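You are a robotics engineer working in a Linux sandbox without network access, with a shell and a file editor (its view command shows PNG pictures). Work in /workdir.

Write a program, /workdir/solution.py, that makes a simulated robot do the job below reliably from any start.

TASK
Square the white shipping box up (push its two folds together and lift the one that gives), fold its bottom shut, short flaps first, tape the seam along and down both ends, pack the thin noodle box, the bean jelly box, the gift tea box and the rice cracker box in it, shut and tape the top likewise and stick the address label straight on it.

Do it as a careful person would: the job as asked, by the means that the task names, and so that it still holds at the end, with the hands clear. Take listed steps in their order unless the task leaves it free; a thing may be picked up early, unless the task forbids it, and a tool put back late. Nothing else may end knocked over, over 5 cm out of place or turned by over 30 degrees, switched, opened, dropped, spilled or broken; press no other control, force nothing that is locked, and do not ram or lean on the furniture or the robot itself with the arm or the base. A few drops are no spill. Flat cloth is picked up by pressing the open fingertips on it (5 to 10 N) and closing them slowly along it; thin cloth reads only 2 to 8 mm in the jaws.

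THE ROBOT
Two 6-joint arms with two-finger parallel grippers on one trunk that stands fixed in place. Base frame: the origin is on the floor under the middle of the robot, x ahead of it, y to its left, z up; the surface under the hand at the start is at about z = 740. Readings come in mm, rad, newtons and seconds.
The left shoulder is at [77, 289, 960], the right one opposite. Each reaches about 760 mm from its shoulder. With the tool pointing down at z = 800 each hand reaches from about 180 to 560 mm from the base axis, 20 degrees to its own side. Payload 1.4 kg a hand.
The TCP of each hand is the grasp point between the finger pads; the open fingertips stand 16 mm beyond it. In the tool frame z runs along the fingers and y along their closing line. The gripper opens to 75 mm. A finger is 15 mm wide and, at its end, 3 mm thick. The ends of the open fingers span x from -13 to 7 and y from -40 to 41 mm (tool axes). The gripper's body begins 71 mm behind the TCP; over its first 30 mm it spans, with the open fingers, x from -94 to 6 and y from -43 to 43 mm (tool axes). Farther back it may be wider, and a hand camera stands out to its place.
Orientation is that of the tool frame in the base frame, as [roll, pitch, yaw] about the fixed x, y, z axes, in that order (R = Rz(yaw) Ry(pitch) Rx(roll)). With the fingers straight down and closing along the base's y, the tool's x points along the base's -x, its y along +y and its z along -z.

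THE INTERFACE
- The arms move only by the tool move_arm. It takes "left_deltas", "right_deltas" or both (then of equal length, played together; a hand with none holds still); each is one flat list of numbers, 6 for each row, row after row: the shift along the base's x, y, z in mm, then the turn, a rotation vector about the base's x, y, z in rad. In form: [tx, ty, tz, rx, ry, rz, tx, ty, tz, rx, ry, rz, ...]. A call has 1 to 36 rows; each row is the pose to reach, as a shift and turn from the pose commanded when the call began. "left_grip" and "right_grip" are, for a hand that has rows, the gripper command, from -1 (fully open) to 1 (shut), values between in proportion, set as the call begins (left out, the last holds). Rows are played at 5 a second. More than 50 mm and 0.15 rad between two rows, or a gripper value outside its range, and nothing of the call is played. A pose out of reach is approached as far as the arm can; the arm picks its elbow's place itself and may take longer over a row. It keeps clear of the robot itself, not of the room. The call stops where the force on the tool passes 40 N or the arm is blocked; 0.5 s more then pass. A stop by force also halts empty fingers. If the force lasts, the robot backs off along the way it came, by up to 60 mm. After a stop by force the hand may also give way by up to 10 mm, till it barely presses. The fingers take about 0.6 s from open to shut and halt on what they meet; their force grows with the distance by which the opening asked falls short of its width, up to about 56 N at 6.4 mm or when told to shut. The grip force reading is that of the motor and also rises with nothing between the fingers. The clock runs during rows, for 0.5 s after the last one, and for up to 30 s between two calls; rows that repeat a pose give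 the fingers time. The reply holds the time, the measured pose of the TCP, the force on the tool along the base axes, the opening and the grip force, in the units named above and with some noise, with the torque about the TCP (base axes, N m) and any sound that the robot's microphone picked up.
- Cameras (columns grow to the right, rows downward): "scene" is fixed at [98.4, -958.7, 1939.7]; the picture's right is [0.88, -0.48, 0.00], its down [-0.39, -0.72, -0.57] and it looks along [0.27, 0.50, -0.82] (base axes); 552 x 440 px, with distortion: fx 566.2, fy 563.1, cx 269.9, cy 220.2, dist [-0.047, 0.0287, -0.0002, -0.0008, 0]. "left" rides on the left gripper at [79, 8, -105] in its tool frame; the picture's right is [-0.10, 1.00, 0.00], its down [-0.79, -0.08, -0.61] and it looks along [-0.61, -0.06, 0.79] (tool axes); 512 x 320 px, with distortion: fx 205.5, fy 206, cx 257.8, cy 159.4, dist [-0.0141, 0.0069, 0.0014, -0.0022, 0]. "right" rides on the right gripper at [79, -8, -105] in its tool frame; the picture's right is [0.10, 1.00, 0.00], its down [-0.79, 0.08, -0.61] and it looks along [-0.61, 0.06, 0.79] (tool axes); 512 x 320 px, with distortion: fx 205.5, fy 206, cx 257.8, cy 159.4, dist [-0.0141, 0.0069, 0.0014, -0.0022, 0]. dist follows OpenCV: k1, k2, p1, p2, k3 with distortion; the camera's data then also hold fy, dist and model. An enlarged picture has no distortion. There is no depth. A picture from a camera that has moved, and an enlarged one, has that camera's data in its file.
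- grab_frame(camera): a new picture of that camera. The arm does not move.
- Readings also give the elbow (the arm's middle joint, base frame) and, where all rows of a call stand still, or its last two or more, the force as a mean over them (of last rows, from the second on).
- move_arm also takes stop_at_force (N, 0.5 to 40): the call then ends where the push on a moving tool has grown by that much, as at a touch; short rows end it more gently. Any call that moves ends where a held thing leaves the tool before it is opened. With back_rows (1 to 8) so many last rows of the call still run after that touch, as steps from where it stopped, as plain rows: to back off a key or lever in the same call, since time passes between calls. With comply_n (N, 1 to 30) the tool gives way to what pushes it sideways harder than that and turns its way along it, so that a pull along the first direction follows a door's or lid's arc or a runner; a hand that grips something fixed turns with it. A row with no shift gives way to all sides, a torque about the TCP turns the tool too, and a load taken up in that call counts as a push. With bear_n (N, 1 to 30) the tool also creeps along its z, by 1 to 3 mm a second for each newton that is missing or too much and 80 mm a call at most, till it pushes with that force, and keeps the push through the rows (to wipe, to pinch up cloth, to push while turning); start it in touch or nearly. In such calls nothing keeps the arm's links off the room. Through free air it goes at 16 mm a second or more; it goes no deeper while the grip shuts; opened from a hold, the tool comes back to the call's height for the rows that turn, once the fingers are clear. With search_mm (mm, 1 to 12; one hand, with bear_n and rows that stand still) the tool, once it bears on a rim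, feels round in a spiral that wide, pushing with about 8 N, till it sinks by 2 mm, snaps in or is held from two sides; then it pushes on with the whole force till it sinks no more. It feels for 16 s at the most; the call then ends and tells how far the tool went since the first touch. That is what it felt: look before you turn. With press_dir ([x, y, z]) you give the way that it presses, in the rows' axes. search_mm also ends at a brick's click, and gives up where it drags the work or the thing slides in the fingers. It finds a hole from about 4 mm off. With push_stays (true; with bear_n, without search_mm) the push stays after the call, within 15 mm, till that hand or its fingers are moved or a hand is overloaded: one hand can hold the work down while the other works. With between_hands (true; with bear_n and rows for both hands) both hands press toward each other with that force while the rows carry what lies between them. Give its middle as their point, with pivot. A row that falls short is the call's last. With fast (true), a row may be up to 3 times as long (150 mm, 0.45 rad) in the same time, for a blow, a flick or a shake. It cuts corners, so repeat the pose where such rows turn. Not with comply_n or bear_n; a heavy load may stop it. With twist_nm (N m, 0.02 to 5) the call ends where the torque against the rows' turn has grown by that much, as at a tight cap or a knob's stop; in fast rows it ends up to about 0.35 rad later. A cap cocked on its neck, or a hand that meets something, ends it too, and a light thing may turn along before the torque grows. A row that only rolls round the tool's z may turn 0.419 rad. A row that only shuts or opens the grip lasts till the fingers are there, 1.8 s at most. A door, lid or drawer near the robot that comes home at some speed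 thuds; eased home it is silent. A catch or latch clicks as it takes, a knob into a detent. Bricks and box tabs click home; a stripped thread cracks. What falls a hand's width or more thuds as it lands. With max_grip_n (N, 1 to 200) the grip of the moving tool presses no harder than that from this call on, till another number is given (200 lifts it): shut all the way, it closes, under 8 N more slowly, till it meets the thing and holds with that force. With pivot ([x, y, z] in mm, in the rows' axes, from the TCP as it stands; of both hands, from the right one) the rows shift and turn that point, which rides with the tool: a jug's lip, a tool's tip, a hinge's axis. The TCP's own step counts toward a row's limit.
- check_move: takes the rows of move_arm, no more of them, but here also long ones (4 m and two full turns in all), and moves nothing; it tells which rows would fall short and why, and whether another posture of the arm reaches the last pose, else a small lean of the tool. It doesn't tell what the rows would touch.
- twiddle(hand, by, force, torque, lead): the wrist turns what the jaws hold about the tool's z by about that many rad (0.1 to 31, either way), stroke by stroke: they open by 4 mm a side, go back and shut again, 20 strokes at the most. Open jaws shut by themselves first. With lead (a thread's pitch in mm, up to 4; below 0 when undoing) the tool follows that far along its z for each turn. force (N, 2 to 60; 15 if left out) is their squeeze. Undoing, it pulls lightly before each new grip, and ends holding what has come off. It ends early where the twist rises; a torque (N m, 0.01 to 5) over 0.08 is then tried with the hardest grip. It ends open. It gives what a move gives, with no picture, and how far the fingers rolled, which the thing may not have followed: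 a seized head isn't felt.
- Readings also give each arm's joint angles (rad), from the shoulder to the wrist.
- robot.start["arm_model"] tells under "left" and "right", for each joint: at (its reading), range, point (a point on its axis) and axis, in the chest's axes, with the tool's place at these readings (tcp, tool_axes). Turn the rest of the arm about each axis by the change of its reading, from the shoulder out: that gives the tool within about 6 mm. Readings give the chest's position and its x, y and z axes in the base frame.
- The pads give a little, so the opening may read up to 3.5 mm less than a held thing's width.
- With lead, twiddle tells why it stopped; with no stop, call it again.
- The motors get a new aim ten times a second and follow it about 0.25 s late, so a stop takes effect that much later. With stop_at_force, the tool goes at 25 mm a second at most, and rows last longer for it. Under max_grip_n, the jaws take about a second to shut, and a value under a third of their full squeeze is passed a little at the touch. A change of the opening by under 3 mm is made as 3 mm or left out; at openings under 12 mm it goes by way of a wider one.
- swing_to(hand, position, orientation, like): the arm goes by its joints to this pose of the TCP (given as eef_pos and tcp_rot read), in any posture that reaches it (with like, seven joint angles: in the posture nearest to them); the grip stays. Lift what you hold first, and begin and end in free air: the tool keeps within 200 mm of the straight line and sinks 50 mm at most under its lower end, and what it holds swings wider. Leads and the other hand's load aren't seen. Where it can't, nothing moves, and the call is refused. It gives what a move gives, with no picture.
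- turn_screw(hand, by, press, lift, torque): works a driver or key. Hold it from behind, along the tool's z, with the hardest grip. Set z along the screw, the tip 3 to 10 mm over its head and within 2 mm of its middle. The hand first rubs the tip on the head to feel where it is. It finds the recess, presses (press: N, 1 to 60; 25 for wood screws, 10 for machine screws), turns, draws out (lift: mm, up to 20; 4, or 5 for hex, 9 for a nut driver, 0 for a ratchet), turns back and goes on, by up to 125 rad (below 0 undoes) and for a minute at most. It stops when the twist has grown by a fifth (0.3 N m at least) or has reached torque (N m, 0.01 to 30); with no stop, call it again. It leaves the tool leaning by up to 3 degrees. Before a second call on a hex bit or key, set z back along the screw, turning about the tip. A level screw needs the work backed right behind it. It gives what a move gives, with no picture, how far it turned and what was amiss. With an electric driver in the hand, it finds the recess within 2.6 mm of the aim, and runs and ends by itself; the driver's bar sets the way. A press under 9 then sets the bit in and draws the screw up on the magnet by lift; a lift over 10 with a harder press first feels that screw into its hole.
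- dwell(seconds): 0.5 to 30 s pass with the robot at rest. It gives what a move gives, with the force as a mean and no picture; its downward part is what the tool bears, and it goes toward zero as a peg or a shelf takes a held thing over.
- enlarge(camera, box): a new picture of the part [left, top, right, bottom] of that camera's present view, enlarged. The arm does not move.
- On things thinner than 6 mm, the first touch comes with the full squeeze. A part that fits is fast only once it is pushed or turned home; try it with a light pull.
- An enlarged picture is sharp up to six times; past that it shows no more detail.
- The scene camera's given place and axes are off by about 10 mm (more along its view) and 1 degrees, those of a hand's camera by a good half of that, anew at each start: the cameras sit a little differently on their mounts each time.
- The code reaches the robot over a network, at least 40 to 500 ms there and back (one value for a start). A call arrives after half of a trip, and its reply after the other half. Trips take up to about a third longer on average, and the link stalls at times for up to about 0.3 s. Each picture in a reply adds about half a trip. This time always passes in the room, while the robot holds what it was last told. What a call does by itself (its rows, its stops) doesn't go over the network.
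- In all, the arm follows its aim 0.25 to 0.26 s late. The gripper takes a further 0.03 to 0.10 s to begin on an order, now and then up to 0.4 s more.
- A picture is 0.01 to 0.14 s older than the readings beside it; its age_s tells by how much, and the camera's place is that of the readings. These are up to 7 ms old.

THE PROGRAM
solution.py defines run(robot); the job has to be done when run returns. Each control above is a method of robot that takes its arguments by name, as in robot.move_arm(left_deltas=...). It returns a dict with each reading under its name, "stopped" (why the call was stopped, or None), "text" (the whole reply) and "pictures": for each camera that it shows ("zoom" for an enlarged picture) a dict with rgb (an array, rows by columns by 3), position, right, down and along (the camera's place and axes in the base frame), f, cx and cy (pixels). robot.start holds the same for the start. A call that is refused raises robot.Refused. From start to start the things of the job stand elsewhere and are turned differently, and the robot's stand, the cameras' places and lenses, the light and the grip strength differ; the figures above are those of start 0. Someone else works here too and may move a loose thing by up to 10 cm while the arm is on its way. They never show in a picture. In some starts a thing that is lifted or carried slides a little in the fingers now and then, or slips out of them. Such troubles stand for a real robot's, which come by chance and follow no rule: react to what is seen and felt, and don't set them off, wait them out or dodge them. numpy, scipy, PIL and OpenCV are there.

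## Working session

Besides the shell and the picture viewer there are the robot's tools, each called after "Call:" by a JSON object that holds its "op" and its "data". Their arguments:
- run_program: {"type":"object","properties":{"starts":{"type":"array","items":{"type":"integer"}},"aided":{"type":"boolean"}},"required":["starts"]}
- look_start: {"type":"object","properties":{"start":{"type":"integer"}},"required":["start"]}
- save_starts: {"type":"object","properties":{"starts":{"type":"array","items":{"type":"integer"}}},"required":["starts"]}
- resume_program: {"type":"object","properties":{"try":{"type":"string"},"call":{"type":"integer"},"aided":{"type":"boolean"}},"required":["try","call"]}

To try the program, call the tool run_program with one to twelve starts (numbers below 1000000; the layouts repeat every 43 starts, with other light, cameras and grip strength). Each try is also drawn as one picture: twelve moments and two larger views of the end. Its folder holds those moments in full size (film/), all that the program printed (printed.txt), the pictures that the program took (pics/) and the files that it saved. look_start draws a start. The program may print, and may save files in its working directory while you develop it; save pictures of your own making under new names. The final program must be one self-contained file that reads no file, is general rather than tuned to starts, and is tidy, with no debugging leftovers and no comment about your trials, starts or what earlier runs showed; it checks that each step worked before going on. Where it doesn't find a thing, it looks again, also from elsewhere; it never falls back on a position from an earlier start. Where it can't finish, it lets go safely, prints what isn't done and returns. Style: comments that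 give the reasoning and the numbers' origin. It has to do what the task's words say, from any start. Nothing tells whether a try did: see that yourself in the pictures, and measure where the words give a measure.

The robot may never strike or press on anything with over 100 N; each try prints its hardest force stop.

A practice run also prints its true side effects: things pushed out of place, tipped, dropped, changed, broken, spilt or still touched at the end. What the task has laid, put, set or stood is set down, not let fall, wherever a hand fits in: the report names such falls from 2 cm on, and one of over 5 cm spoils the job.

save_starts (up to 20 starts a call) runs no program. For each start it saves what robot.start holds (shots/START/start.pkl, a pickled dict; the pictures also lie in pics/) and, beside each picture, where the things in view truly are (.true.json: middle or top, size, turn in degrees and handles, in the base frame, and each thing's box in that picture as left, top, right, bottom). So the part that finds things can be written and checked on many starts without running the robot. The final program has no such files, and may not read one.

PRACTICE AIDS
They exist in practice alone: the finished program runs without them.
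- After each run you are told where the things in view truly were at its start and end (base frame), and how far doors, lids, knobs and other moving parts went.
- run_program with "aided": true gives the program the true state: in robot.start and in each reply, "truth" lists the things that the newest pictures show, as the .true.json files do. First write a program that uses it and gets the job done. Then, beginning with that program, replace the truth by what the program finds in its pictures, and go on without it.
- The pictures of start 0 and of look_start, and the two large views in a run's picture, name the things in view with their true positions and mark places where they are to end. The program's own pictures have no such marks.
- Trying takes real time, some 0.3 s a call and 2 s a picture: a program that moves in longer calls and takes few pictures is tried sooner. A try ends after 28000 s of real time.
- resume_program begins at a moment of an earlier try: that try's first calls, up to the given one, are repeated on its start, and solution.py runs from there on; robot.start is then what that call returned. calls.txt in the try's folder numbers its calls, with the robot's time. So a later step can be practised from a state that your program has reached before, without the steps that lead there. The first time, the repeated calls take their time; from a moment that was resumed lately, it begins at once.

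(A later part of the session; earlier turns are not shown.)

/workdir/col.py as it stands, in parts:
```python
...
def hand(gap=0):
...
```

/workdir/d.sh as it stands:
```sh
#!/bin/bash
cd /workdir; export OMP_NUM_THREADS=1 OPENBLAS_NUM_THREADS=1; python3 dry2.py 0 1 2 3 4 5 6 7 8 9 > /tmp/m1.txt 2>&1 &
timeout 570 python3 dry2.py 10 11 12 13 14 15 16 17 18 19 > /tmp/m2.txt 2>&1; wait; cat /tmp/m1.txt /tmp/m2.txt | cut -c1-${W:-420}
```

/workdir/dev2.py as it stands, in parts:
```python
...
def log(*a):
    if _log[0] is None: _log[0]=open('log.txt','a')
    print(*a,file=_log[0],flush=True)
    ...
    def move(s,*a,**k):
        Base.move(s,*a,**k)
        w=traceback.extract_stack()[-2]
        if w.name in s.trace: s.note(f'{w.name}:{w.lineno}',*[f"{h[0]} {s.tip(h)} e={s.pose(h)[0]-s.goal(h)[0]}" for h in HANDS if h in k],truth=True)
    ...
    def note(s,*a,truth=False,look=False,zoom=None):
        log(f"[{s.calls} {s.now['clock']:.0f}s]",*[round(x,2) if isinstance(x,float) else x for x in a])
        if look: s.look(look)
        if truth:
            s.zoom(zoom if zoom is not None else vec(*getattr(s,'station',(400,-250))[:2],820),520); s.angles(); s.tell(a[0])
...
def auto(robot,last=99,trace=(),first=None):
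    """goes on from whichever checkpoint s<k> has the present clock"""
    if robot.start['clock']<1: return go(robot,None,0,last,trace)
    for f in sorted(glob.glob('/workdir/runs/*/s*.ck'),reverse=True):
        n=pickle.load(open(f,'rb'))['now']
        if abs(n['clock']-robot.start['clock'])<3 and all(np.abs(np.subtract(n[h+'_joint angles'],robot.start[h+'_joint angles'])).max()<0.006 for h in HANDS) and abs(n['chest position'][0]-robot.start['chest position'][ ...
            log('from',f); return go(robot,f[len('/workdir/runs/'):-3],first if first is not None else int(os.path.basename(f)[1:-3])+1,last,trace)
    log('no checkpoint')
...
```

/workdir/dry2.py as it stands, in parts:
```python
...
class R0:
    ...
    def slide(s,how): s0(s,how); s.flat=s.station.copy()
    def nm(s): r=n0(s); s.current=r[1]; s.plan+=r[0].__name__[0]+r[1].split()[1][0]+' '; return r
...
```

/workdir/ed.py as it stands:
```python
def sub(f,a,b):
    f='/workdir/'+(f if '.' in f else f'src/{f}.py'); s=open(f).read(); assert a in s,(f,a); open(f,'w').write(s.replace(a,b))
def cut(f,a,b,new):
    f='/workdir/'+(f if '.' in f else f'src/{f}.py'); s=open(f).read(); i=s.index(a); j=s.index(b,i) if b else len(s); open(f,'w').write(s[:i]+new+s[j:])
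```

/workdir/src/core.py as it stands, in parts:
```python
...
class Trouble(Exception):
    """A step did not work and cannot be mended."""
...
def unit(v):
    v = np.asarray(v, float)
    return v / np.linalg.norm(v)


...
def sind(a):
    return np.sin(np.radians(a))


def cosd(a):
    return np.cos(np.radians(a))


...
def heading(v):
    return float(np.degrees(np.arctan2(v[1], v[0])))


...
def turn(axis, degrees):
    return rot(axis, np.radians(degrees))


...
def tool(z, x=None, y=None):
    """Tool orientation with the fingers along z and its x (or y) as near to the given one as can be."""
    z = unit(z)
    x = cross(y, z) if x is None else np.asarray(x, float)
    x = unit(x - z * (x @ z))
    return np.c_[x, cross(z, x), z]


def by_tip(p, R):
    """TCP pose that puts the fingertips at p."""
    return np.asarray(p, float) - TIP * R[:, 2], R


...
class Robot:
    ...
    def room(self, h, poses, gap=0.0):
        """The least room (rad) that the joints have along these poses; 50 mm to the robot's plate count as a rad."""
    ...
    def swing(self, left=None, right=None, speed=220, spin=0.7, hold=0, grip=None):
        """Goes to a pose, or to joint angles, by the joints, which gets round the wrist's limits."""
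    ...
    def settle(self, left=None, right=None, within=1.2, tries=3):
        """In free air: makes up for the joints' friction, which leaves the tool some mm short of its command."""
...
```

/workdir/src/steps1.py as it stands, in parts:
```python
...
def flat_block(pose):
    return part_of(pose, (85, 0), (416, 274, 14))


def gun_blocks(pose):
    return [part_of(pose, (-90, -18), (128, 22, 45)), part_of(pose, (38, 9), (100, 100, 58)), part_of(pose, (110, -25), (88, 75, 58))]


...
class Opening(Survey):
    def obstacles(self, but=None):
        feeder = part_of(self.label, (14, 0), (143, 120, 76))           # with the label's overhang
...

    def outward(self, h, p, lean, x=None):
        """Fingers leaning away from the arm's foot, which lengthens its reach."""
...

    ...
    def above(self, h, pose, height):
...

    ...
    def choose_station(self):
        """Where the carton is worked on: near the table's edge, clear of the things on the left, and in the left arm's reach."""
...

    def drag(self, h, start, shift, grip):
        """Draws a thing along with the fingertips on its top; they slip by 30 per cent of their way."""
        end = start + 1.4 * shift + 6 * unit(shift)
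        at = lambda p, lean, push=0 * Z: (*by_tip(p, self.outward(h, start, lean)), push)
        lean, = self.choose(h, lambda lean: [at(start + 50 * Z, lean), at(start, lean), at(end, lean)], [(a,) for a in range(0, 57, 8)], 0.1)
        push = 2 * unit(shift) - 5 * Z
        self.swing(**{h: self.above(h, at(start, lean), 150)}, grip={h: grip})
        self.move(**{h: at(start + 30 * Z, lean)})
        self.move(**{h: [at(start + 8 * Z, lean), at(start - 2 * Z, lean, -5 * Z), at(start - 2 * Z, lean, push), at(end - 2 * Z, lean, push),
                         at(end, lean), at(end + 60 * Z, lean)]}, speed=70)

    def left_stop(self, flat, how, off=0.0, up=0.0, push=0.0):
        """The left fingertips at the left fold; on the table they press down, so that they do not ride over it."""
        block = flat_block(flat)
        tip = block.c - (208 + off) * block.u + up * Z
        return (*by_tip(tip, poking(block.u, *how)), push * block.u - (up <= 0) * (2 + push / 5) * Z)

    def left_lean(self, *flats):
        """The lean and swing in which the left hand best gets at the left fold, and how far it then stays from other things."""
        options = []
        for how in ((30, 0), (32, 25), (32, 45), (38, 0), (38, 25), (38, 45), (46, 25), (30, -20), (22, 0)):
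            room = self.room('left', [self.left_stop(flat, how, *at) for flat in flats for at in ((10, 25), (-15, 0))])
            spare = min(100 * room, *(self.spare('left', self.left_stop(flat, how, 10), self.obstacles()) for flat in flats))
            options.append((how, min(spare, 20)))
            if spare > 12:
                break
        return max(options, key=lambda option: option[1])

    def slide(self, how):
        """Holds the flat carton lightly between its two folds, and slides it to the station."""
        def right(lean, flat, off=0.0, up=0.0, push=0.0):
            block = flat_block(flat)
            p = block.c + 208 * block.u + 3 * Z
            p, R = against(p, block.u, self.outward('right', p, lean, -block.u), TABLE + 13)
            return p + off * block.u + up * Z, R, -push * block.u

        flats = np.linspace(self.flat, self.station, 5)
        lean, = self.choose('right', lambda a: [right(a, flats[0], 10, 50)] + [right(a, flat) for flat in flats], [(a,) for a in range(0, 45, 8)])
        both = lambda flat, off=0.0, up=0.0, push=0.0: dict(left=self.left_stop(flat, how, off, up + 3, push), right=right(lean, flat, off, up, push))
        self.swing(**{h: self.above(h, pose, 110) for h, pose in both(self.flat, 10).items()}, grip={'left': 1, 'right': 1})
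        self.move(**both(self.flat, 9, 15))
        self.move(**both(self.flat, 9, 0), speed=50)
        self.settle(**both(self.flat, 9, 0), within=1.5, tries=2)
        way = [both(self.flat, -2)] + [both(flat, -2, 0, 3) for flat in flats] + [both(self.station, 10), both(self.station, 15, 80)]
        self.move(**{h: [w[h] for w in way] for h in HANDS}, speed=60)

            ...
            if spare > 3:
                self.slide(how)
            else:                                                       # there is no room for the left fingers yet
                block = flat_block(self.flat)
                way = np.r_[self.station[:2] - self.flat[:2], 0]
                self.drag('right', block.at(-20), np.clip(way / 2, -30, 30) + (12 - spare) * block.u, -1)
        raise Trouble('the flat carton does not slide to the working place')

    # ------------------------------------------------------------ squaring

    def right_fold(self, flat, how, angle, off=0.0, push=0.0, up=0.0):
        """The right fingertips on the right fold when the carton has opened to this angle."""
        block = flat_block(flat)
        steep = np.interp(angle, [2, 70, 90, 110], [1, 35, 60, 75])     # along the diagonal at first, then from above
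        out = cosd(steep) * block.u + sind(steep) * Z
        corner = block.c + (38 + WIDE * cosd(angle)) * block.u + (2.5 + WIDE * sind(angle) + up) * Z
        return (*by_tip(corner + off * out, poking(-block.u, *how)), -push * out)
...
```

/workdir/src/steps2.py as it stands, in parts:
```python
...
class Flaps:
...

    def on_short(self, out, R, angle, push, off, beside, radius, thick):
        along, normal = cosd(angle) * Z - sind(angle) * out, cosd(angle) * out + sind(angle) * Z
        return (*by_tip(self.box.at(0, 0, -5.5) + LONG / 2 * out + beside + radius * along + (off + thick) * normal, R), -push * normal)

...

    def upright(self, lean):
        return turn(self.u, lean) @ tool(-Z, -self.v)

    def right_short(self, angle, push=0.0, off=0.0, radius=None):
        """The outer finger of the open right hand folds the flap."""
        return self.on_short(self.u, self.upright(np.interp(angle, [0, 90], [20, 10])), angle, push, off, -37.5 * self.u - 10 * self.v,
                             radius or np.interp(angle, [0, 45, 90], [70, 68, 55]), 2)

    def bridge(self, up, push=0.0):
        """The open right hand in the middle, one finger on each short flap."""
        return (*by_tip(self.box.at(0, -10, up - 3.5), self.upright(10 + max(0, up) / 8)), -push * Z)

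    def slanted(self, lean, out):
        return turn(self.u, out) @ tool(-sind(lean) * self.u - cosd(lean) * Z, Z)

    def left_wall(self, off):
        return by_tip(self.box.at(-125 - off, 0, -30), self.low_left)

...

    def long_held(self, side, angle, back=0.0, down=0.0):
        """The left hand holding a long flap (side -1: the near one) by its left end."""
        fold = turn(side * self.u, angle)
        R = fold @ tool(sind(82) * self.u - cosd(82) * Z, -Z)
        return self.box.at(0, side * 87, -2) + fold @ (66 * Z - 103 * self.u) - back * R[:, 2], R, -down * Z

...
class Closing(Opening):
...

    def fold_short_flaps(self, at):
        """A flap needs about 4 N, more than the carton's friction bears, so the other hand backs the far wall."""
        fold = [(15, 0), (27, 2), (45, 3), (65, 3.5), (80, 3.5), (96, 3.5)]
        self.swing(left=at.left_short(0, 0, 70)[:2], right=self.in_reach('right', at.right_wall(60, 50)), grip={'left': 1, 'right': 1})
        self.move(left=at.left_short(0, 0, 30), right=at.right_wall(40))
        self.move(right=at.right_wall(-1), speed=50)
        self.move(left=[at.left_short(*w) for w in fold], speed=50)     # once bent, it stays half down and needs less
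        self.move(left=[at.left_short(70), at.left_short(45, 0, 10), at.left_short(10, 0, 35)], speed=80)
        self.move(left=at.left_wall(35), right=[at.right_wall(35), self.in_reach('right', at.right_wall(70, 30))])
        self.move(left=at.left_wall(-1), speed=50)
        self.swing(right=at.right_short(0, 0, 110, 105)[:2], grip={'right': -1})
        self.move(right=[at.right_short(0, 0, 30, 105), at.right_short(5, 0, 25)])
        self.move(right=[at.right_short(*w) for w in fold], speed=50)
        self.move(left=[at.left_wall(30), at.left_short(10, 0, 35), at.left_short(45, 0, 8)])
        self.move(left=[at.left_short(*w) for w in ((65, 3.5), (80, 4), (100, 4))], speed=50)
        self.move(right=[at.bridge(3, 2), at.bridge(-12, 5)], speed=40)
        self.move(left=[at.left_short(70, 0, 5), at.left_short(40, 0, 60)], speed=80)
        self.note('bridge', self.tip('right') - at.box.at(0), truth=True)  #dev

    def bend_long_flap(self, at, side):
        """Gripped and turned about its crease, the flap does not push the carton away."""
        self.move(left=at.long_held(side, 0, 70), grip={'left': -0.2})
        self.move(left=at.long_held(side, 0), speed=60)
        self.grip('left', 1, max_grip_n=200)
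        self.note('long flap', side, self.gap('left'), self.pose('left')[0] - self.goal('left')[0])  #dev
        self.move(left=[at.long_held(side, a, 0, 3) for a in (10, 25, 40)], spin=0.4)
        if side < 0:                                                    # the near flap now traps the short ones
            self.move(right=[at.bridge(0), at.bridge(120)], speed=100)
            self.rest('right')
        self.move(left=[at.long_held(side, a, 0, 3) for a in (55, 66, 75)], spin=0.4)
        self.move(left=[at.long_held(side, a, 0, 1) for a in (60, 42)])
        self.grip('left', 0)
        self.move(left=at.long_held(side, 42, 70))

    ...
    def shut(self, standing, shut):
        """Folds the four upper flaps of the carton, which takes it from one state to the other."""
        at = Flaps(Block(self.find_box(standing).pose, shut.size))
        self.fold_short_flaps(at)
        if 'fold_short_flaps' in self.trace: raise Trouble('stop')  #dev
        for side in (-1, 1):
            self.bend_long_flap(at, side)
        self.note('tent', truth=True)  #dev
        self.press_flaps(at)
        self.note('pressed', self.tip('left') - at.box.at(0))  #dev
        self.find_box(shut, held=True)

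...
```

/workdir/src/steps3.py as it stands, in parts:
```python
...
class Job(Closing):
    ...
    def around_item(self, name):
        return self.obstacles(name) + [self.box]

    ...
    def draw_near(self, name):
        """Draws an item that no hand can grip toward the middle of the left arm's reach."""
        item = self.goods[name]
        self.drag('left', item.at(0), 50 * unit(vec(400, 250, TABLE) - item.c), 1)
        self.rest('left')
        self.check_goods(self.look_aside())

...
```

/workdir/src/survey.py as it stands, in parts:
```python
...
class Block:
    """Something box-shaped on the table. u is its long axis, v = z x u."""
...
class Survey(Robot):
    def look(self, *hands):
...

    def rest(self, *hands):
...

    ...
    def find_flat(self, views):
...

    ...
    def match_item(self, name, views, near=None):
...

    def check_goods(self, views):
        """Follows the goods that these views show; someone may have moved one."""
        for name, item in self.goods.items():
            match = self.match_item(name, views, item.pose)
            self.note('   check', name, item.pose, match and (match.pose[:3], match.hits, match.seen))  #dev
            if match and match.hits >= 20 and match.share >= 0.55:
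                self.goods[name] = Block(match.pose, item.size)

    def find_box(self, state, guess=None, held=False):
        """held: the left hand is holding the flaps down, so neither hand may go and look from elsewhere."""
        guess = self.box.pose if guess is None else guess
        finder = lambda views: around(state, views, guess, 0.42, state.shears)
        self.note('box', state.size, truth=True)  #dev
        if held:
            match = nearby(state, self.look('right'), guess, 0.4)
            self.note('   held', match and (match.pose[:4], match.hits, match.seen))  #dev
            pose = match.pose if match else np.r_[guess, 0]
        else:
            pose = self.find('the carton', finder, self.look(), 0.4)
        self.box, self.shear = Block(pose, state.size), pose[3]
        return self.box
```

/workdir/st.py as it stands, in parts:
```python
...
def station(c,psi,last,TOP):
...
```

```bash
cd /workdir
python3 - <<'E'
from ed import *
cut('steps2','    def on_short(','    def bridge(','''    def upright(self, lean):
        return turn(self.u, lean) @ tool(-Z, -self.v)

    def short(self, h, angle, push=0.0, off=0.0, up=0.0):
        """A hand at its short flap: the left one with shut fingers, the right one with the outer of its open fingers.

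        From 45 degrees on the tips slide toward the crease, so that their friction holds the light carton down."""
        out = SIDE[h] * self.u
        along, normal = cosd(angle) * Z - sind(angle) * out, cosd(angle) * out + sind(angle) * Z
        tip = self.box.at(0, -14, up - 5.5) + LONG / 2 * out + np.interp(angle, [45, 90], [70, 52]) * along + (off + 2) * normal
        if h == 'left':
            return (*by_tip(tip + 4 * normal, self.low_left), -push * normal)
        return (*by_tip(tip - 37.5 * out, self.upright(np.interp(angle, [0, 90], [20, 10]))), -push * normal)

''')
cut('steps2','    def left_wall(','    def long_held(','')
cut('steps2','    def fold_short_flaps(','    def bend_long_flap(','''    def fold_short_flaps(self, at):
        """A flap needs about 4 N, far more than the carton's friction bears, so both are folded at once and alike."""
        both = lambda *ways: {h: [at.short(h, *w) for w in ways] for h in HANDS}
        self.swing(left=at.short('left', 0, 0, 70)[:2], right=at.short('right', 0, 0, 110, 35)[:2], grip={'left': 1, 'right': -1})
        self.move(**both((0, 0, 25, 35), (0, 0, 15)))
        self.settle(**{h: at.short(h, 0, 0, 15) for h in HANDS}, within=2, tries=1)
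        self.move(**both((0,), (8, 2), (25, 2.7)), speed=40)
        self.move(**both((45, 3.3), (65, 3.7)), speed=50)
        self.move(**both((80, 4), (97, 4)), speed=50)
        self.move(right=[at.bridge(3, 2), at.bridge(-12, 5)], speed=40)
        self.move(left=[at.short('left', 70, 0, 5), at.short('left', 40, 0, 60)], speed=80)
        self.note('bridge', self.tip('right') - at.box.at(0), truth=True)  #dev

''')
sub('steps2',"        if 'fold_short_flaps' in self.trace: raise Trouble('stop')  #dev\n","")
cut('steps1','    def drag(self','    def left_stop(','''    def dragging(self, h, start, shift, others, gap=0.0):
        """The way on which the fingertips, pressed on a thing's top, draw it along; None if there is no room for the hand.

        The tips slip by 30 per cent of their way."""
        end, push = start + 1.4 * shift + 5 * unit(shift), 2 * unit(shift) - 5 * Z
        for lean in range(0, 57, 8):
            at = lambda p, push=0 * Z: (*by_tip(p, self.outward(h, start, lean)), push)
            way = [at(start + 30 * Z), at(start + 8 * Z), at(start - 2 * Z, -5 * Z), at(start - 2 * Z, push), at(end - 2 * Z, push), at(end), at(end + 50 * Z)]
            if self.room(h, way, gap) > 0.08 and min(self.spare(h, at(p), others, gap) for p in (start, (start + end) / 2, end)) > 5:
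                return way
        return None

    def drag(self, grip, **ways):
        self.swing(**{h: self.above(h, way[0], 150) for h, way in ways.items()}, grip={h: grip for h in ways})
        self.move(**{h: way[0] for h, way in ways.items()})
        self.move(**{h: way[1:] for h, way in ways.items()}, speed=70)

''')
cut('steps1','    def slide(self','    # ------------------------------------------------------------ squaring','''    def drag_flat(self):
        """Draws the flat carton toward the station: by both ends if there is room for the left hand, which also turns it."""
        others, block = self.obstacles() + gun_blocks(self.gun), flat_block(self.flat)
        for share in (1, 0.6, 0.3):
            goal = flat_block(self.flat + share * (self.station - self.flat))
            way = lambda h, along: self.dragging(h, block.at(along, 0, min(0, along + 35) / 28), goal.at(along) - block.at(along), others, 75)
            for along in (175, 140, 100):
                left, right = way('left', -along), way('right', along)
                if left and right:
                    self.note('two', share, along)  #dev
                    return self.drag(-1, left=left, right=right)
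        self.drag(-1, right=self.dragging('right', block.at(0), 35 * block.u + 20 * unit(goal.c - block.c), others, 75))

    def lay_out(self):
        """Brings the flat carton to the station."""
        for _ in range(9):
            self.rest()
            views = self.look()
            self.flat = self.find_flat(views)
            if self.check_goods(views):
                self.choose_station()
            miss = np.abs(self.flat - self.station)
            self.note('flat', self.flat, self.station, truth=True)  #dev
            if miss[:2].max() < 16 and miss[2] < 6 and self.left_lean(self.flat)[1] > 3:
                return
            self.drag_flat()
        raise Trouble('the flat carton does not slide to the working place')

''')
sub('steps1','''    def left_lean(self, *flats):''','''    def left_lean(self, flat):''')
sub('steps1','''for flat in flats for at in ((10, 25), (-15, 0))])
            spare = min(100 * room, *(self.spare('left', self.left_stop(flat, how, 10), self.obstacles()) for flat in flats))''','''for at in ((10, 25), (-15, 0))])
            spare = min(100 * room, self.spare('left', self.left_stop(flat, how, 10), self.obstacles()))''')
cut('survey','    def check_goods(','    def find_box(','''    def check_goods(self, views):
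        """Follows the goods that these views show. Returns whether someone has moved one."""
        before = dict(self.goods)
        for name, item in before.items():
            match = self.match_item(name, views, item.pose)
            if match and match.hits >= 20 and match.share >= 0.55:
                self.goods[name] = Block(match.pose, item.size)
        moved = [(name, item.pose, self.goods[name].pose) for name, item in before.items() if np.linalg.norm(self.goods[name].c - item.c) > 6]  #dev
        if moved: self.note('   MOVED', moved)  #dev
        return any(np.linalg.norm(self.goods[name].c - item.c) > 10 for name, item in before.items())

''')
sub('steps3',"""        self.drag('left', item.at(0), 50 * unit(vec(400, 250, TABLE) - item.c), 1)
""","""        way = self.dragging('left', item.at(0), 50 * unit(vec(400, 250, TABLE) - item.c), self.around_item(name))
        if not way:
            raise Trouble('no hand gets at the ' + name)
        self.drag(1, left=way)
""")
E
cat dry2.py
```

```text
"""dry run with perfectly following arms on the truth of the saved starts; finders return what was expected"""
import sys,os,traceback,json,glob; sys.path.insert(0,'/workdir'); os.chdir('/tmp')
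from dev2 import *
import dev2
dev2._log[0]=sys.stdout
def things(n):
    T={}
    for f in glob.glob(f'/workdir/shots/{n}/pics/*.true.json'):
        for t in json.load(open(f))['things']: T[t['name'].replace('white shipping ','')]=t
    return T
GUNS={0:(460,-657,2),4:(537,-591,20),7:(519,-696,27),9:(531,-660,-3),11:(445,-567,-1),14:(526,-670,1)}
EDGES={0:252,4:291,7:270,9:258,11:153,14:300}
class R0:
    def __init__(s,n): s.start=pickle.load(open(f'/workdir/shots/{n}/start.pkl','rb'))
def make(n,verbose=False):
    b=dev(Job)(R0(n)); seen={}; b.tight=seen; b.time=0; T=things(n); C=type(b)
    if 'box' in T: b.flat=vec(*T['box']['centre'][:2],T['box']['yaw'])
    else:
        k=[k for k in ('box back wall','box left wall','box right wall') if k in T][0]; t=T[k]; u=unit(cross(Z,vec(*t['axis'])*[1,1,0])); u*=-np.sign(u[1])
        b.flat=vec(*(vec(*t['centre'])-{'box back wall':170,'box left wall':-35,'box right wall':205}[k]*u)[:2],heading(u))
    b.goods={k:Block((*T[k]['centre'][:2],T[k]['yaw']),GOODS[k][0]) for k in GOODS}; t=T['address label']; b.label=vec(*t['centre'][:2],t['yaw']+90)
    low=min(x.outline()[:,0].min() for x in b.obstacles()+[flat_block(b.flat)])
    b.edge=EDGES.get(n,min(low-25,300)); b.gun=vec(*GUNS.get(n,(*(flat_block(b.flat).at(0)[:2]*[0,1]+[b.edge+240,-360]),10)))
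    def play(s,tracks,grip=None,**o):
        s.time+=max(len(t) for t in tracks.values())/5+0.9
        st=[f for f in traceback.extract_stack() if 'steps' in f.filename or 'survey' in f.filename]; w=f'{st[-1].name}:{st[-1].lineno}'; names=[f.name for f in st]
        for h,t in tracks.items():
            s.aim[h],s.push[h]=t[-1]; q=np.zeros(7); q[Arm.JOINTS]=t[-1][0]; s.now[h+'_joint angles']=q
            if grip and h in grip: s.now[h+'_finger_gap']=max(37.5*(1-grip[h]),0 if not o else 21 if 'take_gun' in names else s.goods[s.current].size[1] if 'take' in names else 3)
            r=s.arm[h].range; Q=np.array([x[0] for x in t]); room=np.minimum(Q-r[:,0],r[:,1]-Q).min(0)
            def rec(k,d): seen[f'{w} {h[0]} {k}']=min(seen.get(f'{w} {h[0]} {k}',99),round(float(d),2 if k[0]=='j' else None))
            if names[-1]=='rest' and len(st)>1: w=f'{st[-2].name}:{st[-2].lineno}r'
            if room.min()<0.02: rec('j%d'%(room.argmin()+1),room.min())
            if not s.collide: continue
            O={k.split()[1]:v for k,v in s.goods.items() if not(k==s.current and {'take','put','hand_on','put_in','draw_near'}&set(names))}
            if 'stick_label' not in names: O['feeder']=s.obstacles()[0]
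            if not any('gun' in k for k in names) and not s.arm['right'].load[0]: O.update({f'gun{i}':x for i,x in enumerate(gun_blocks(s.gun))})
            if hasattr(s,'box') and (sys._getframe(1).f_code.co_name=='swing' or {'hand_on','draw_near','take','take_gun','lay_gun'}&set(names)) and not(names[-1]=='rest' and {'spin','tumble'}&set(names)): O['box']=s.box
            for q in Q[::2]:
                parts=s.arm[h].parts(q,s.gap(h)); B=np.vstack(parts[:7])
                for k,o_ in O.items():
                    d=(o_.distance(B[:,:3])-B[:,3]).min()
                    if d<3: rec(k,d)
                P=np.vstack(parts[2:7]); d=(P[:,2]-P[:,3]).min()-TABLE
                if d<6: rec('table',d)
                d=(np.maximum.reduce([B[:,0]-170,B[:,2]-890,np.abs(B[:,1])-440])-B[:,3]).min()
                if d<3: rec('plate',d)
                o2='left' if h=='right' else 'right'
                if len(tracks)==1 or q is Q[-1]:
                    A=np.vstack(s.arm[o2].parts(s.aim[o2],s.gap(o2)))[::3]; B=B[::3]; d=(np.linalg.norm(A[:,None,:3]-B[:,:3],axis=2)-A[:,3:]-B[:,3]).min()
                    if d<8: rec('arm',d)
    C.play=play; C.look=lambda s,*a:[]; C.save=lambda *a:None; b.current=None; b.collide=True
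    C.note=lambda s,*a,**k:verbose and print('  ',*a)
    C.find_gun=lambda s,v,near=None:near; C.find_label=C.find_gun; C.find_item=lambda s,n,v,near:s.goods[n]; C.check_goods=lambda *a:None
    C.find_flat=lambda s,*a:s.flat; C.find=lambda s,*a:s.box.pose
    def fb(s,state,guess=None,held=False): s.box=Block(s.box.pose if guess is None else guess,state[0]); s.shear=0; return s.box
    C.find_box=fb
    d0,s0,n0=C.drag,C.slide,C.next_move
    def drag(s,h,p,sh,g):
        d0(s,h,p,sh,g)
        if h=='right': s.flat=s.flat+[sh[0],sh[1],0]
        else: i=s.goods[s.current]; s.goods[s.current]=Block(i.pose+[sh[0],sh[1],0],i.size)
    def slide(s,how): s0(s,how); s.flat=s.station.copy()
    def nm(s): r=n0(s); s.current=r[1]; s.plan+=r[0].__name__[0]+r[1].split()[1][0]+' '; return r
    b.plan=''; C.drag,C.slide,C.next_move=drag,slide,nm; b.rest(); b.time=0
    return b
def go(b,which=None):
    for k,(name,step) in enumerate(b.steps()):
        if k and (which is None or k in which):
            try: step()
            except Trouble as e: return f'{name}: {e} '+' '.join(f'{f.name}:{f.lineno}' for f in traceback.extract_tb(e.__traceback__) if 'steps' in f.filename)
    return 'ok'
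if __name__=='__main__':
    for n in [int(a) for a in sys.argv[1:] if a!='v'] or range(20):
        b=make(n,'v' in sys.argv); t=time.time(); r=go(b)
        print(n,r,round(b.time),b.station,getattr(b,'parking',''),b.plan,'; '.join(f'{k} {v}' for k,v in b.tight.items()),f'({time.time()-t:.0f}s)',flush=True)
```

```bash
cd /workdir && python3 - <<'E'
from ed import *
cut('dry2.py','    d0,s0,n0=','    def nm(s)','''    d0,n0=C.drag,C.next_move
    def drag(s,g,**w):
        d0(s,g,**w); sh={h:(x[4][0]-x[3][0])[:2] for h,x in w.items()}; sh={h:(x-5*unit(x))/1.4 for h,x in sh.items()}; s.plan+=str(len(w))
        if len(w)==2:
            p={h:(x[3][0]+TIP*x[3][1][:,2])[:2]+sh[h] for h,x in w.items()}; yaw=heading(p['right']-p['left'])
            s.flat=np.r_[(p['right']+p['left'])/2-85*turn(Z,yaw)[:2,0],yaw]
        elif 'right' in w: s.flat=s.flat+[*sh['right'],0]
        else: i=s.goods[s.current]; s.goods[s.current]=Block(i.pose+[*sh['left'],0],i.size)
''')
sub('dry2.py',"C.drag,C.slide,C.next_move=drag,slide,nm","C.drag,C.next_move=drag,nm")
sub('dry2.py',"guess,state[0])","guess,state.size)")
E
W=330 ./d.sh
```

```text
0 ok 1002 [ 400. -255.  -90.] [ 270.4 -714.5    0. ] 2hn pn pj pt hc pc   (5s)
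1 ok 1059 [ 400. -235.  -90.] [ 312.6 -690.     6. ] 2hn pn hj pj ht pt hc pc  spin:155 l plate 2; stick_label:199 l plate 1; stick_label:204 l plate 1; stick_label:206 l plate 0 (5s)
2 ok 1044 [ 400. -235.  -90.] [ 312.6 -689.9    6. ] 2hn pn hj pj ht pt hc pc  spin:155 l plate 2 (5s)
3 ok 1020 [ 400. -235.  -90.] [ 312.5 -690.1    6. ] 2hn pn pj ht pt hc pc  spin:155 l plate 2 (5s)
4 ok 1021 [ 406. -265.  -90.] [ 332.1 -730.5    6. ] 2hn pn hj pj ht pt pc  press_flaps:87r r box 2 (5s)
5 ok 1059 [ 400. -255.  -90.] [ 297.8 -716.5    3. ] 2pj ht pt hc pc dn 1hn pn  press_flaps:87r r box 3 (5s)
6 ok 1054 [ 400. -235.  -90.] [ 312.4 -689.9    6. ] 2hn pn hj pj ht pt hc pc  spin:155 l plate 2 (5s)
7 ok 1001 [ 400. -275.  -90.] [ 303.5 -730.2    3. ] 2pj hn pn ht pt pc  press_flaps:87r r box 2 (6s)
8 ok 1004 [ 400. -275.  -90.] [ 248.3 -724.7   -3. ] 2hn pn pj pt hc pc  press_flaps:87r r box 2 (5s)
9 ok 1030 [ 400. -265.  -90.] [ 297.7 -716.3    3. ] 2hn pn pj ht pt hc pc  press_flaps:87r r box 2 (5s)
10 sticking the label on: the left hand cannot reach [425.  69. 825.] (-0.09, [0.72, 0.82, 2.6, -1.62, 1.71, -1.42]) stick_label:190 955 [ 400. -245.  -90.] [ 291.5 -702.6    3. ] 2hn pn pj ht pt hc pc  take:94 r feeder 2 (5s)
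11 ok 1044 [ 400. -265.  -90.] [ 270.4 -714.2    0. ] 22hn pn pj ht pt hc pc  press_flaps:87r r box 3 (5s)
12 ok 1019 [ 400. -235.  -90.] [ 312.5 -690.     6. ] 2hn pn pj ht pt hc pc  take:87 r box 2; spin:155 l plate 2; stick_label:190 l plate -11; stick_label:194 l plate -6 (5s)
13 ok 1027 [ 400. -255.  -90.] [ 270.4 -714.2    0. ] 2hn pn hj pj pt hc pc   (5s)
14 ok 1021 [ 415. -265.  -90.] [ 332.2 -730.4    6. ] 2hn pn pj ht pt hc pc  press_flaps:87r r box 2 (5s)
15 ok 1054 [ 400. -235.  -90.] [ 312.5 -690.2    6. ] 2hn pn hj pj ht pt hc pc  spin:155 l plate 2 (5s)
16 ok 1060 [ 415. -235.  -90.] [ 319.  -703.7    6. ] 2hn pn hj pj ht pt hc pc  take:94 l feeder 0 (5s)
17 ok 1021 [ 400. -235.  -90.] [ 312.5 -690.     6. ] 2pj hn pn ht pt hc pc  spin:155 l plate 2 (5s)
18 ok 1054 [ 400. -235.  -90.] [ 312.5 -690.     6. ] 2hn pn hj pj ht pt hc pc  spin:155 l plate 2; stick_label:190 l j4 0.0 (5s)
19 ok 1080 [ 400. -235.  -90.] [ 312.6 -690.1    6. ] 2hn pn ht pt hc pc dj 1hj pj  spin:155 l plate 2 (5s)
```

```bash
cd /workdir && cat > solution.py <<'E'
import sys; sys.path.insert(0,'/workdir')
from dev2 import *
def run(robot): auto(robot,4,('fold_short_flaps','press_flaps'))
E
cat > lg.sh <<'E'
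#!/bin/bash
# lg.sh RUN 'regex' : matching log lines of all starts of a run
cd /workdir/runs; for d in $1*; do echo "--- $d"; grep -aE "$2" $d/log.txt | sed -e 's/np.int64//g; s/array//g; s/  */ /g' | cut -c1-${C:-170} | tail -${N:-60}; done
E
chmod +x lg.sh
```

```text
(no output)
```

Call:
{"op": "run_program", "data": {"starts": [0,4,9,11], "aided": true}}

```text
start 0: the program ran to its end; ended at 322 s after 175 calls; force stops 0; side effects: gift carton left bottom is still touched; gift carton front bottom is still touched; picture: runs/067_start0/film.png
truly, at the start (base frame, mm): white shipping box middle [407.0, -203.0, 742.0], turned -99.0 degrees; thin noodle box middle [559.0, 148.0, 754.0], turned -15.0 degrees; white shipping box inside top [363.0, -196.0, 828.0], turned -99.0 degrees; bean jelly box middle [393.0, -26.0, 755.0], turned -8.0 degrees; gift tea box middle [407.0, 55.0, 760.0], turned -1.0 degrees; rice cracker box middle [396.0, 154.0, 760.0], turned -90.0 degrees; address label middle [597.0, -10.0, 815.0], turned -67.0 degrees; white shipping box left bottom flap middle [324.0, -154.0, 749.0], turned to 0.0 degrees (shut 90.0, open 0.0); white shipping box front bottom flap middle [315.0, -188.0, 742.0], turned to 0.0 degrees (shut 90.0, open 0.0); white shipping box left wall middle [413.0, -168.0, 749.0], turned to 2.0 degrees (shut 90.0, open 0.0); white shipping box back bottom flap middle [287.0, -355.0, 752.0], turned to 0.0 degrees (shut 90.0, open 0.0); white shipping box back wall middle [380.0, -371.0, 752.0], turned to 178.0 degrees (shut 90.0, open 0.0); white shipping box left top flap middle [502.0, -183.0, 749.0], turned to 0.0 degrees (shut 90.0, open 0.0); white shipping box front top flap middle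 [500.0, -218.0, 742.0], turned to 0.0 degrees (shut 90.0, open 0.0); white shipping box right bottom flap middle [285.0, -391.0, 745.0], turned to -0.0 degrees (shut 90.0, open 0.0); white shipping box right wall middle [374.0, -405.0, 745.0], turned to 2.0 degrees (shut 90.0, open 0.0)
truly, at the end (base frame, mm): white shipping box middle [295.0, -258.0, 876.0], turned -121.0 degrees; thin noodle box middle [559.0, 148.0, 754.0], turned -15.0 degrees; white shipping box inside top [370.0, -302.0, 921.0], turned -121.0 degrees; bean jelly box middle [393.0, -26.0, 755.0], turned -8.0 degrees; gift tea box middle [407.0, 55.0, 760.0], turned -1.0 degrees; rice cracker box middle [396.0, 154.0, 760.0], turned -90.0 degrees; address label middle [597.0, -10.0, 815.0], turned -67.0 degrees; white shipping box left bottom flap middle [409.0, -236.0, 922.0], turned to 91.0 degrees (shut 90.0, open 0.0); white shipping box left wall middle [432.0, -199.0, 876.0], turned to 89.1 degrees (shut 90.0, open 0.0); white shipping box front bottom flap middle [299.0, -260.0, 970.0], turned to 6.0 degrees (shut 90.0, open 0.0); white shipping box left top flap middle [431.0, -200.0, 787.0], turned to 1.2 degrees (shut 90.0, open 0.0); white shipping box back bottom flap middle [444.0, -350.0, 970.0], turned to -1.2 degrees (shut 90.0, open 0.0); white shipping box back wall middle [443.0, -349.0, 876.0], turned to 90.9 degrees (shut 90.0, open 0.0); white shipping box front top flap middle [296.0, -258.0, 783.0], turned to 1.3 degrees (shut 90.0, open 0.0); white shipping box right bottom flap middle [326.0, -376.0, 945.0], turned to 59.8 degrees (shut 90.0, open 0.0); white shipping box right wall middle [306.0, -408.0, 876.0], turned to 89.1 degrees (shut 90.0, open 0.0)
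truly, parts that move: white shipping box left bottom flap turns from 90 (shut) to 0 (open) degrees: 0 at the start, 0 to 91 on the way, 91 at the end; white shipping box front bottom flap turns from 90 (shut) to 0 (open) degrees: 0 at the start, -3.5 to 20.2 on the way, 6 at the end; white shipping box left wall turns from 90 (shut) to 0 (open) degrees: 2 at the start, 2 to 135 on the way, 89.1 at the end; white shipping box back bottom flap turns from 90 (shut) to 0 (open) degrees: 0 at the start, -3.2 to 0 on the way, -1.2 at the end; white shipping box back wall turns from 90 (shut) to 0 (open) degrees: 178 at the start, 45 to 178 on the way, 90.9 at the end; white shipping box left top flap turns from 90 (shut) to 0 (open) degrees: 0 at the start, 0 to 2.9 on the way, 1.2 at the end; white shipping box front top flap turns from 90 (shut) to 0 (open) degrees: 0 at the start, 0 to 4.5 on the way, 1.3 at the end; white shipping box right bottom flap turns from 90 (shut) to 0 (open) degrees: -0 at the start, -0 to 100.5 on the way, 59.8 at the end

start 4: the program ran to its end; ended at 328 s after 182 calls; force stops 0; side effects: none; picture: runs/067_start4/film.png
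truly, at the start (base frame, mm): white shipping box middle [461.0, -236.0, 742.0], turned -78.0 degrees; thin noodle box middle [654.0, 105.0, 754.0], turned 172.0 degrees; white shipping box inside top [417.0, -245.0, 828.0], turned -78.0 degrees; bean jelly box middle [566.0, 243.0, 755.0], turned -169.0 degrees; gift tea box middle [514.0, -11.0, 760.0], turned -47.0 degrees; rice cracker box middle [389.0, -20.0, 760.0], turned 130.0 degrees; address label middle [675.0, -54.0, 815.0], turned -74.0 degrees; white shipping box left bottom flap middle [365.0, -220.0, 749.0], turned to 0.0 degrees (shut 90.0, open 0.0); white shipping box front bottom flap middle [369.0, -255.0, 742.0], turned to 0.0 degrees (shut 90.0, open 0.0); white shipping box left wall middle [453.0, -201.0, 749.0], turned to 2.0 degrees (shut 90.0, open 0.0); white shipping box left top flap middle [541.0, -183.0, 749.0], turned to 0.0 degrees (shut 90.0, open 0.0); white shipping box front top flap middle [552.0, -216.0, 742.0], turned to 0.0 degrees (shut 90.0, open 0.0); white shipping box back bottom flap middle [404.0, -421.0, 752.0], turned to 0.0 degrees (shut 90.0, open 0.0); white shipping box back wall middle [496.0, -402.0, 752.0], turned to 178.0 degrees (shut 90.0, open 0.0); label feeder middle [700.0, -47.0, 777.0], turned -74.0 degrees
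truly, at the end (base frame, mm): white shipping box middle [333.0, -402.0, 876.0], turned -40.0 degrees; thin noodle box middle [654.0, 105.0, 754.0], turned 172.0 degrees; bean jelly box middle [566.0, 243.0, 755.0], turned -169.0 degrees; gift tea box middle [514.0, -11.0, 760.0], turned -47.0 degrees; rice cracker box middle [389.0, -20.0, 760.0], turned 130.0 degrees; address label middle [675.0, -54.0, 815.0], turned -74.0 degrees; white shipping box left top flap middle [298.0, -259.0, 787.0], turned to -1.3 degrees (shut 90.0, open 0.0); white shipping box back top flap middle [452.0, -276.0, 783.0], turned to 0.3 degrees (shut 90.0, open 0.0); white shipping box left wall middle [299.0, -260.0, 876.0], turned to 86.5 degrees (shut 90.0, open 0.0); white shipping box back wall middle [452.0, -276.0, 876.0], turned to 93.5 degrees (shut 90.0, open 0.0); white shipping box front bottom flap middle [357.0, -373.0, 949.0], turned to 59.8 degrees (shut 90.0, open 0.0); white shipping box right bottom flap middle [485.0, -417.0, 966.0], turned to 1.2 degrees (shut 90.0, open 0.0); white shipping box left bottom flap middle [298.0, -259.0, 966.0], turned to -1.4 degrees (shut 90.0, open 0.0); white shipping box back bottom flap middle [455.0, -272.0, 970.0], turned to -6.3 degrees (shut 90.0, open 0.0); white shipping box right wall middle [486.0, -417.0, 876.0], turned to 86.5 degrees (shut 90.0, open 0.0); white shipping box front top flap middle [334.0, -400.0, 783.0], turned to 3.7 degrees (shut 90.0, open 0.0)
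truly, parts that move: white shipping box left bottom flap turns from 90 (shut) to 0 (open) degrees: 0 at the start, -1.5 to 12.6 on the way, -1.4 at the end; white shipping box front bottom flap turns from 90 (shut) to 0 (open) degrees: 0 at the start, -9.9 to 101.4 on the way, 59.8 at the end; white shipping box left wall turns from 90 (shut) to 0 (open) degrees: 2 at the start, 2 to 135 on the way, 86.5 at the end; white shipping box left top flap turns from 90 (shut) to 0 (open) degrees: 0 at the start, -1.4 to 3.7 on the way, -1.3 at the end; white shipping box front top flap turns from 90 (shut) to 0 (open) degrees: 0 at the start, 0 to 3.7 on the way, 3.7 at the end; white shipping box back bottom flap turns from 90 (shut) to 0 (open) degrees: 0 at the start, -17.5 to 0 on the way, -6.3 at the end; white shipping box back wall turns from 90 (shut) to 0 (open) degrees: 178 at the start, 45 to 178 on the way, 93.5 at the end; white shipping box back top flap turns from 90 (shut) to 0 (open) degrees: 0 at the start, -0.9 to 3.6 on the way, 0.3 at the end

start 9: the program ran to its end; ended at 337 s after 170 calls; force stops 0; side effects: gift carton right bottom is still touched; gift carton front bottom is still touched; picture: runs/067_start9/film.png
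truly, at the start (base frame, mm): thin noodle box middle [551.0, 170.0, 754.0], turned -151.0 degrees; white shipping box inside top [370.0, -297.0, 828.0], turned -59.0 degrees; bean jelly box middle [376.0, -35.0, 755.0], turned -1.0 degrees; gift tea box middle [414.0, 69.0, 760.0], turned -98.0 degrees; rice cracker box middle [425.0, 187.0, 760.0], turned 93.0 degrees; address label middle [575.0, 29.0, 815.0], turned -121.0 degrees; white shipping box left bottom flap middle [313.0, -291.0, 749.0], turned to 0.0 degrees (shut 90.0, open 0.0); white shipping box left wall middle [391.0, -244.0, 749.0], turned to 2.0 degrees (shut 90.0, open 0.0); white shipping box front bottom flap middle [328.0, -323.0, 742.0], turned to 0.0 degrees (shut 90.0, open 0.0); white shipping box left top flap middle [468.0, -198.0, 749.0], turned to 0.0 degrees (shut 90.0, open 0.0); white shipping box front top flap middle [489.0, -226.0, 742.0], turned to 0.0 degrees (shut 90.0, open 0.0); white shipping box back bottom flap middle [415.0, -469.0, 752.0], turned to 0.0 degrees (shut 90.0, open 0.0); white shipping box back wall middle [496.0, -420.0, 752.0], turned to 178.0 degrees (shut 90.0, open 0.0); white shipping box right bottom flap middle [437.0, -497.0, 745.0], turned to -0.0 degrees (shut 90.0, open 0.0); white shipping box back top flap middle [576.0, -372.0, 752.0], turned to 0.0 degrees (shut 90.0, open 0.0); label feeder middle [597.0, 16.0, 777.0], turned -121.0 degrees
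truly, at the end (base frame, mm): white shipping box middle [309.0, -387.0, 869.0], turned -62.0 degrees; thin noodle box middle [551.0, 170.0, 754.0], turned -151.0 degrees; white shipping box inside top [370.0, -358.0, 939.0], turned -62.0 degrees; bean jelly box middle [376.0, -35.0, 755.0], turned -1.0 degrees; gift tea box middle [414.0, 69.0, 760.0], turned -98.0 degrees; rice cracker box middle [425.0, 187.0, 760.0], turned 93.0 degrees; address label middle [575.0, 29.0, 815.0], turned -121.0 degrees; white shipping box back wall middle [459.0, -319.0, 925.0], turned to 92.3 degrees (shut 90.0, open 0.0); white shipping box back bottom flap middle [434.0, -336.0, 1014.0], turned to -1.2 degrees (shut 90.0, open 0.0); white shipping box front bottom flap middle [333.0, -377.0, 923.0], turned to 99.8 degrees (shut 90.0, open 0.0); white shipping box back top flap middle [484.0, -301.0, 837.0], turned to -0.3 degrees (shut 90.0, open 0.0); white shipping box right wall middle [440.0, -461.0, 892.0], turned to 87.7 degrees (shut 90.0, open 0.0); white shipping box left wall middle [327.0, -245.0, 902.0], turned to 87.7 degrees (shut 90.0, open 0.0); white shipping box right bottom flap middle [415.0, -477.0, 977.0], turned to 1.1 degrees (shut 90.0, open 0.0); white shipping box left bottom flap middle [303.0, -261.0, 987.0], turned to -1.4 degrees (shut 90.0, open 0.0); white shipping box right top flap middle [464.0, -443.0, 807.0], turned to 1.4 degrees (shut 90.0, open 0.0)
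truly, parts that move: white shipping box left bottom flap turns from 90 (shut) to 0 (open) degrees: 0 at the start, -1.4 to 13.2 on the way, -1.4 at the end; white shipping box left wall turns from 90 (shut) to 0 (open) degrees: 2 at the start, 2 to 135 on the way, 87.7 at the end; white shipping box front bottom flap turns from 90 (shut) to 0 (open) degrees: 0 at the start, -10 to 99.8 on the way, 99.8 at the end; white shipping box left top flap turns from 90 (shut) to 0 (open) degrees: 0 at the start, 0 to 4.6 on the way, 1.2 at the end; white shipping box front top flap turns from 90 (shut) to 0 (open) degrees: 0 at the start, 0 to 1 on the way, 0.7 at the end; white shipping box back bottom flap turns from 90 (shut) to 0 (open) degrees: 0 at the start, -14.2 to 0.4 on the way, -1.2 at the end; white shipping box back wall turns from 90 (shut) to 0 (open) degrees: 178 at the start, 45 to 178 on the way, 92.3 at the end; white shipping box right bottom flap turns from 90 (shut) to 0 (open) degrees: -0 at the start, -0 to 9.3 on the way, 1.1 at the end

start 11: the program ran to its end; ended at 340 s after 180 calls; force stops 0; side effects: none; picture: runs/067_start11/film.png
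truly, at the start (base frame, mm): white shipping box middle [307.0, -112.0, 742.0], turned -90.0 degrees; thin noodle box middle [395.0, 262.0, 754.0], turned -92.0 degrees; white shipping box inside top [263.0, -112.0, 828.0], turned -90.0 degrees; bean jelly box middle [299.0, 49.0, 755.0], turned -3.0 degrees; gift tea box middle [325.0, 127.0, 760.0], turned -168.0 degrees; rice cracker box middle [238.0, 310.0, 760.0], turned 134.0 degrees; address label middle [513.0, 44.0, 815.0], turned -78.0 degrees; white shipping box left wall middle [307.0, -77.0, 749.0], turned to 2.0 degrees (shut 90.0, open 0.0); white shipping box left top flap middle [397.0, -77.0, 749.0], turned to 0.0 degrees (shut 90.0, open 0.0); white shipping box front top flap middle [401.0, -112.0, 742.0], turned to 0.0 degrees (shut 90.0, open 0.0); white shipping box left bottom flap middle [217.0, -77.0, 749.0], turned to 0.0 degrees (shut 90.0, open 0.0); white shipping box front bottom flap middle [213.0, -112.0, 742.0], turned to 0.0 degrees (shut 90.0, open 0.0); white shipping box back wall middle [308.0, -282.0, 752.0], turned to 178.0 degrees (shut 90.0, open 0.0); white shipping box back top flap middle [401.0, -282.0, 752.0], turned to 0.0 degrees (shut 90.0, open 0.0); white shipping box back bottom flap middle [214.0, -282.0, 752.0], turned to 0.0 degrees (shut 90.0, open 0.0); white shipping box right wall middle [308.0, -317.0, 745.0], turned to 2.0 degrees (shut 90.0, open 0.0)
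truly, at the end (base frame, mm): white shipping box middle [266.0, -411.0, 876.0], turned -32.0 degrees; thin noodle box middle [395.0, 262.0, 754.0], turned -92.0 degrees; white shipping box inside top [312.0, -338.0, 921.0], turned -32.0 degrees; bean jelly box middle [299.0, 49.0, 755.0], turned -3.0 degrees; gift tea box middle [325.0, 127.0, 760.0], turned -168.0 degrees; rice cracker box middle [238.0, 310.0, 760.0], turned 134.0 degrees; address label middle [513.0, 44.0, 815.0], turned -78.0 degrees; white shipping box back top flap middle [363.0, -267.0, 783.0], turned to 0.3 degrees (shut 90.0, open 0.0); white shipping box back wall middle [363.0, -267.0, 876.0], turned to 92.0 degrees (shut 90.0, open 0.0); white shipping box right bottom flap middle [419.0, -404.0, 966.0], turned to -1.5 degrees (shut 90.0, open 0.0); white shipping box front bottom flap middle [284.0, -383.0, 954.0], turned to 51.6 degrees (shut 90.0, open 0.0); white shipping box left top flap middle [211.0, -274.0, 786.0], turned to -1.4 degrees (shut 90.0, open 0.0); white shipping box back bottom flap middle [365.0, -264.0, 970.0], turned to -5.2 degrees (shut 90.0, open 0.0); white shipping box left wall middle [211.0, -274.0, 876.0], turned to 88.0 degrees (shut 90.0, open 0.0); white shipping box right wall middle [418.0, -404.0, 876.0], turned to 88.0 degrees (shut 90.0, open 0.0); label feeder middle [539.0, 49.0, 777.0], turned -78.0 degrees
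truly, parts that move: white shipping box left wall turns from 90 (shut) to 0 (open) degrees: 2 at the start, 2 to 135 on the way, 88 at the end; white shipping box left top flap turns from 90 (shut) to 0 (open) degrees: 0 at the start, -1.4 to 4 on the way, -1.4 at the end; white shipping box front top flap turns from 90 (shut) to 0 (open) degrees: 0 at the start, 0 to 0.7 on the way, 0.7 at the end; white shipping box left bottom flap turns from 90 (shut) to 0 (open) degrees: 0 at the start, -1.4 to 13.1 on the way, -1.4 at the end; white shipping box front bottom flap turns from 90 (shut) to 0 (open) degrees: 0 at the start, -10.3 to 89.8 on the way, 51.6 at the end; white shipping box back wall turns from 90 (shut) to 0 (open) degrees: 178 at the start, 45 to 178 on the way, 92 at the end; white shipping box back top flap turns from 90 (shut) to 0 (open) degrees: 0 at the start, -0.7 to 4 on the way, 0.3 at the end; white shipping box back bottom flap turns from 90 (shut) to 0 (open) degrees: 0 at the start, -16.3 to 0 on the way, -5.2 at the end
```

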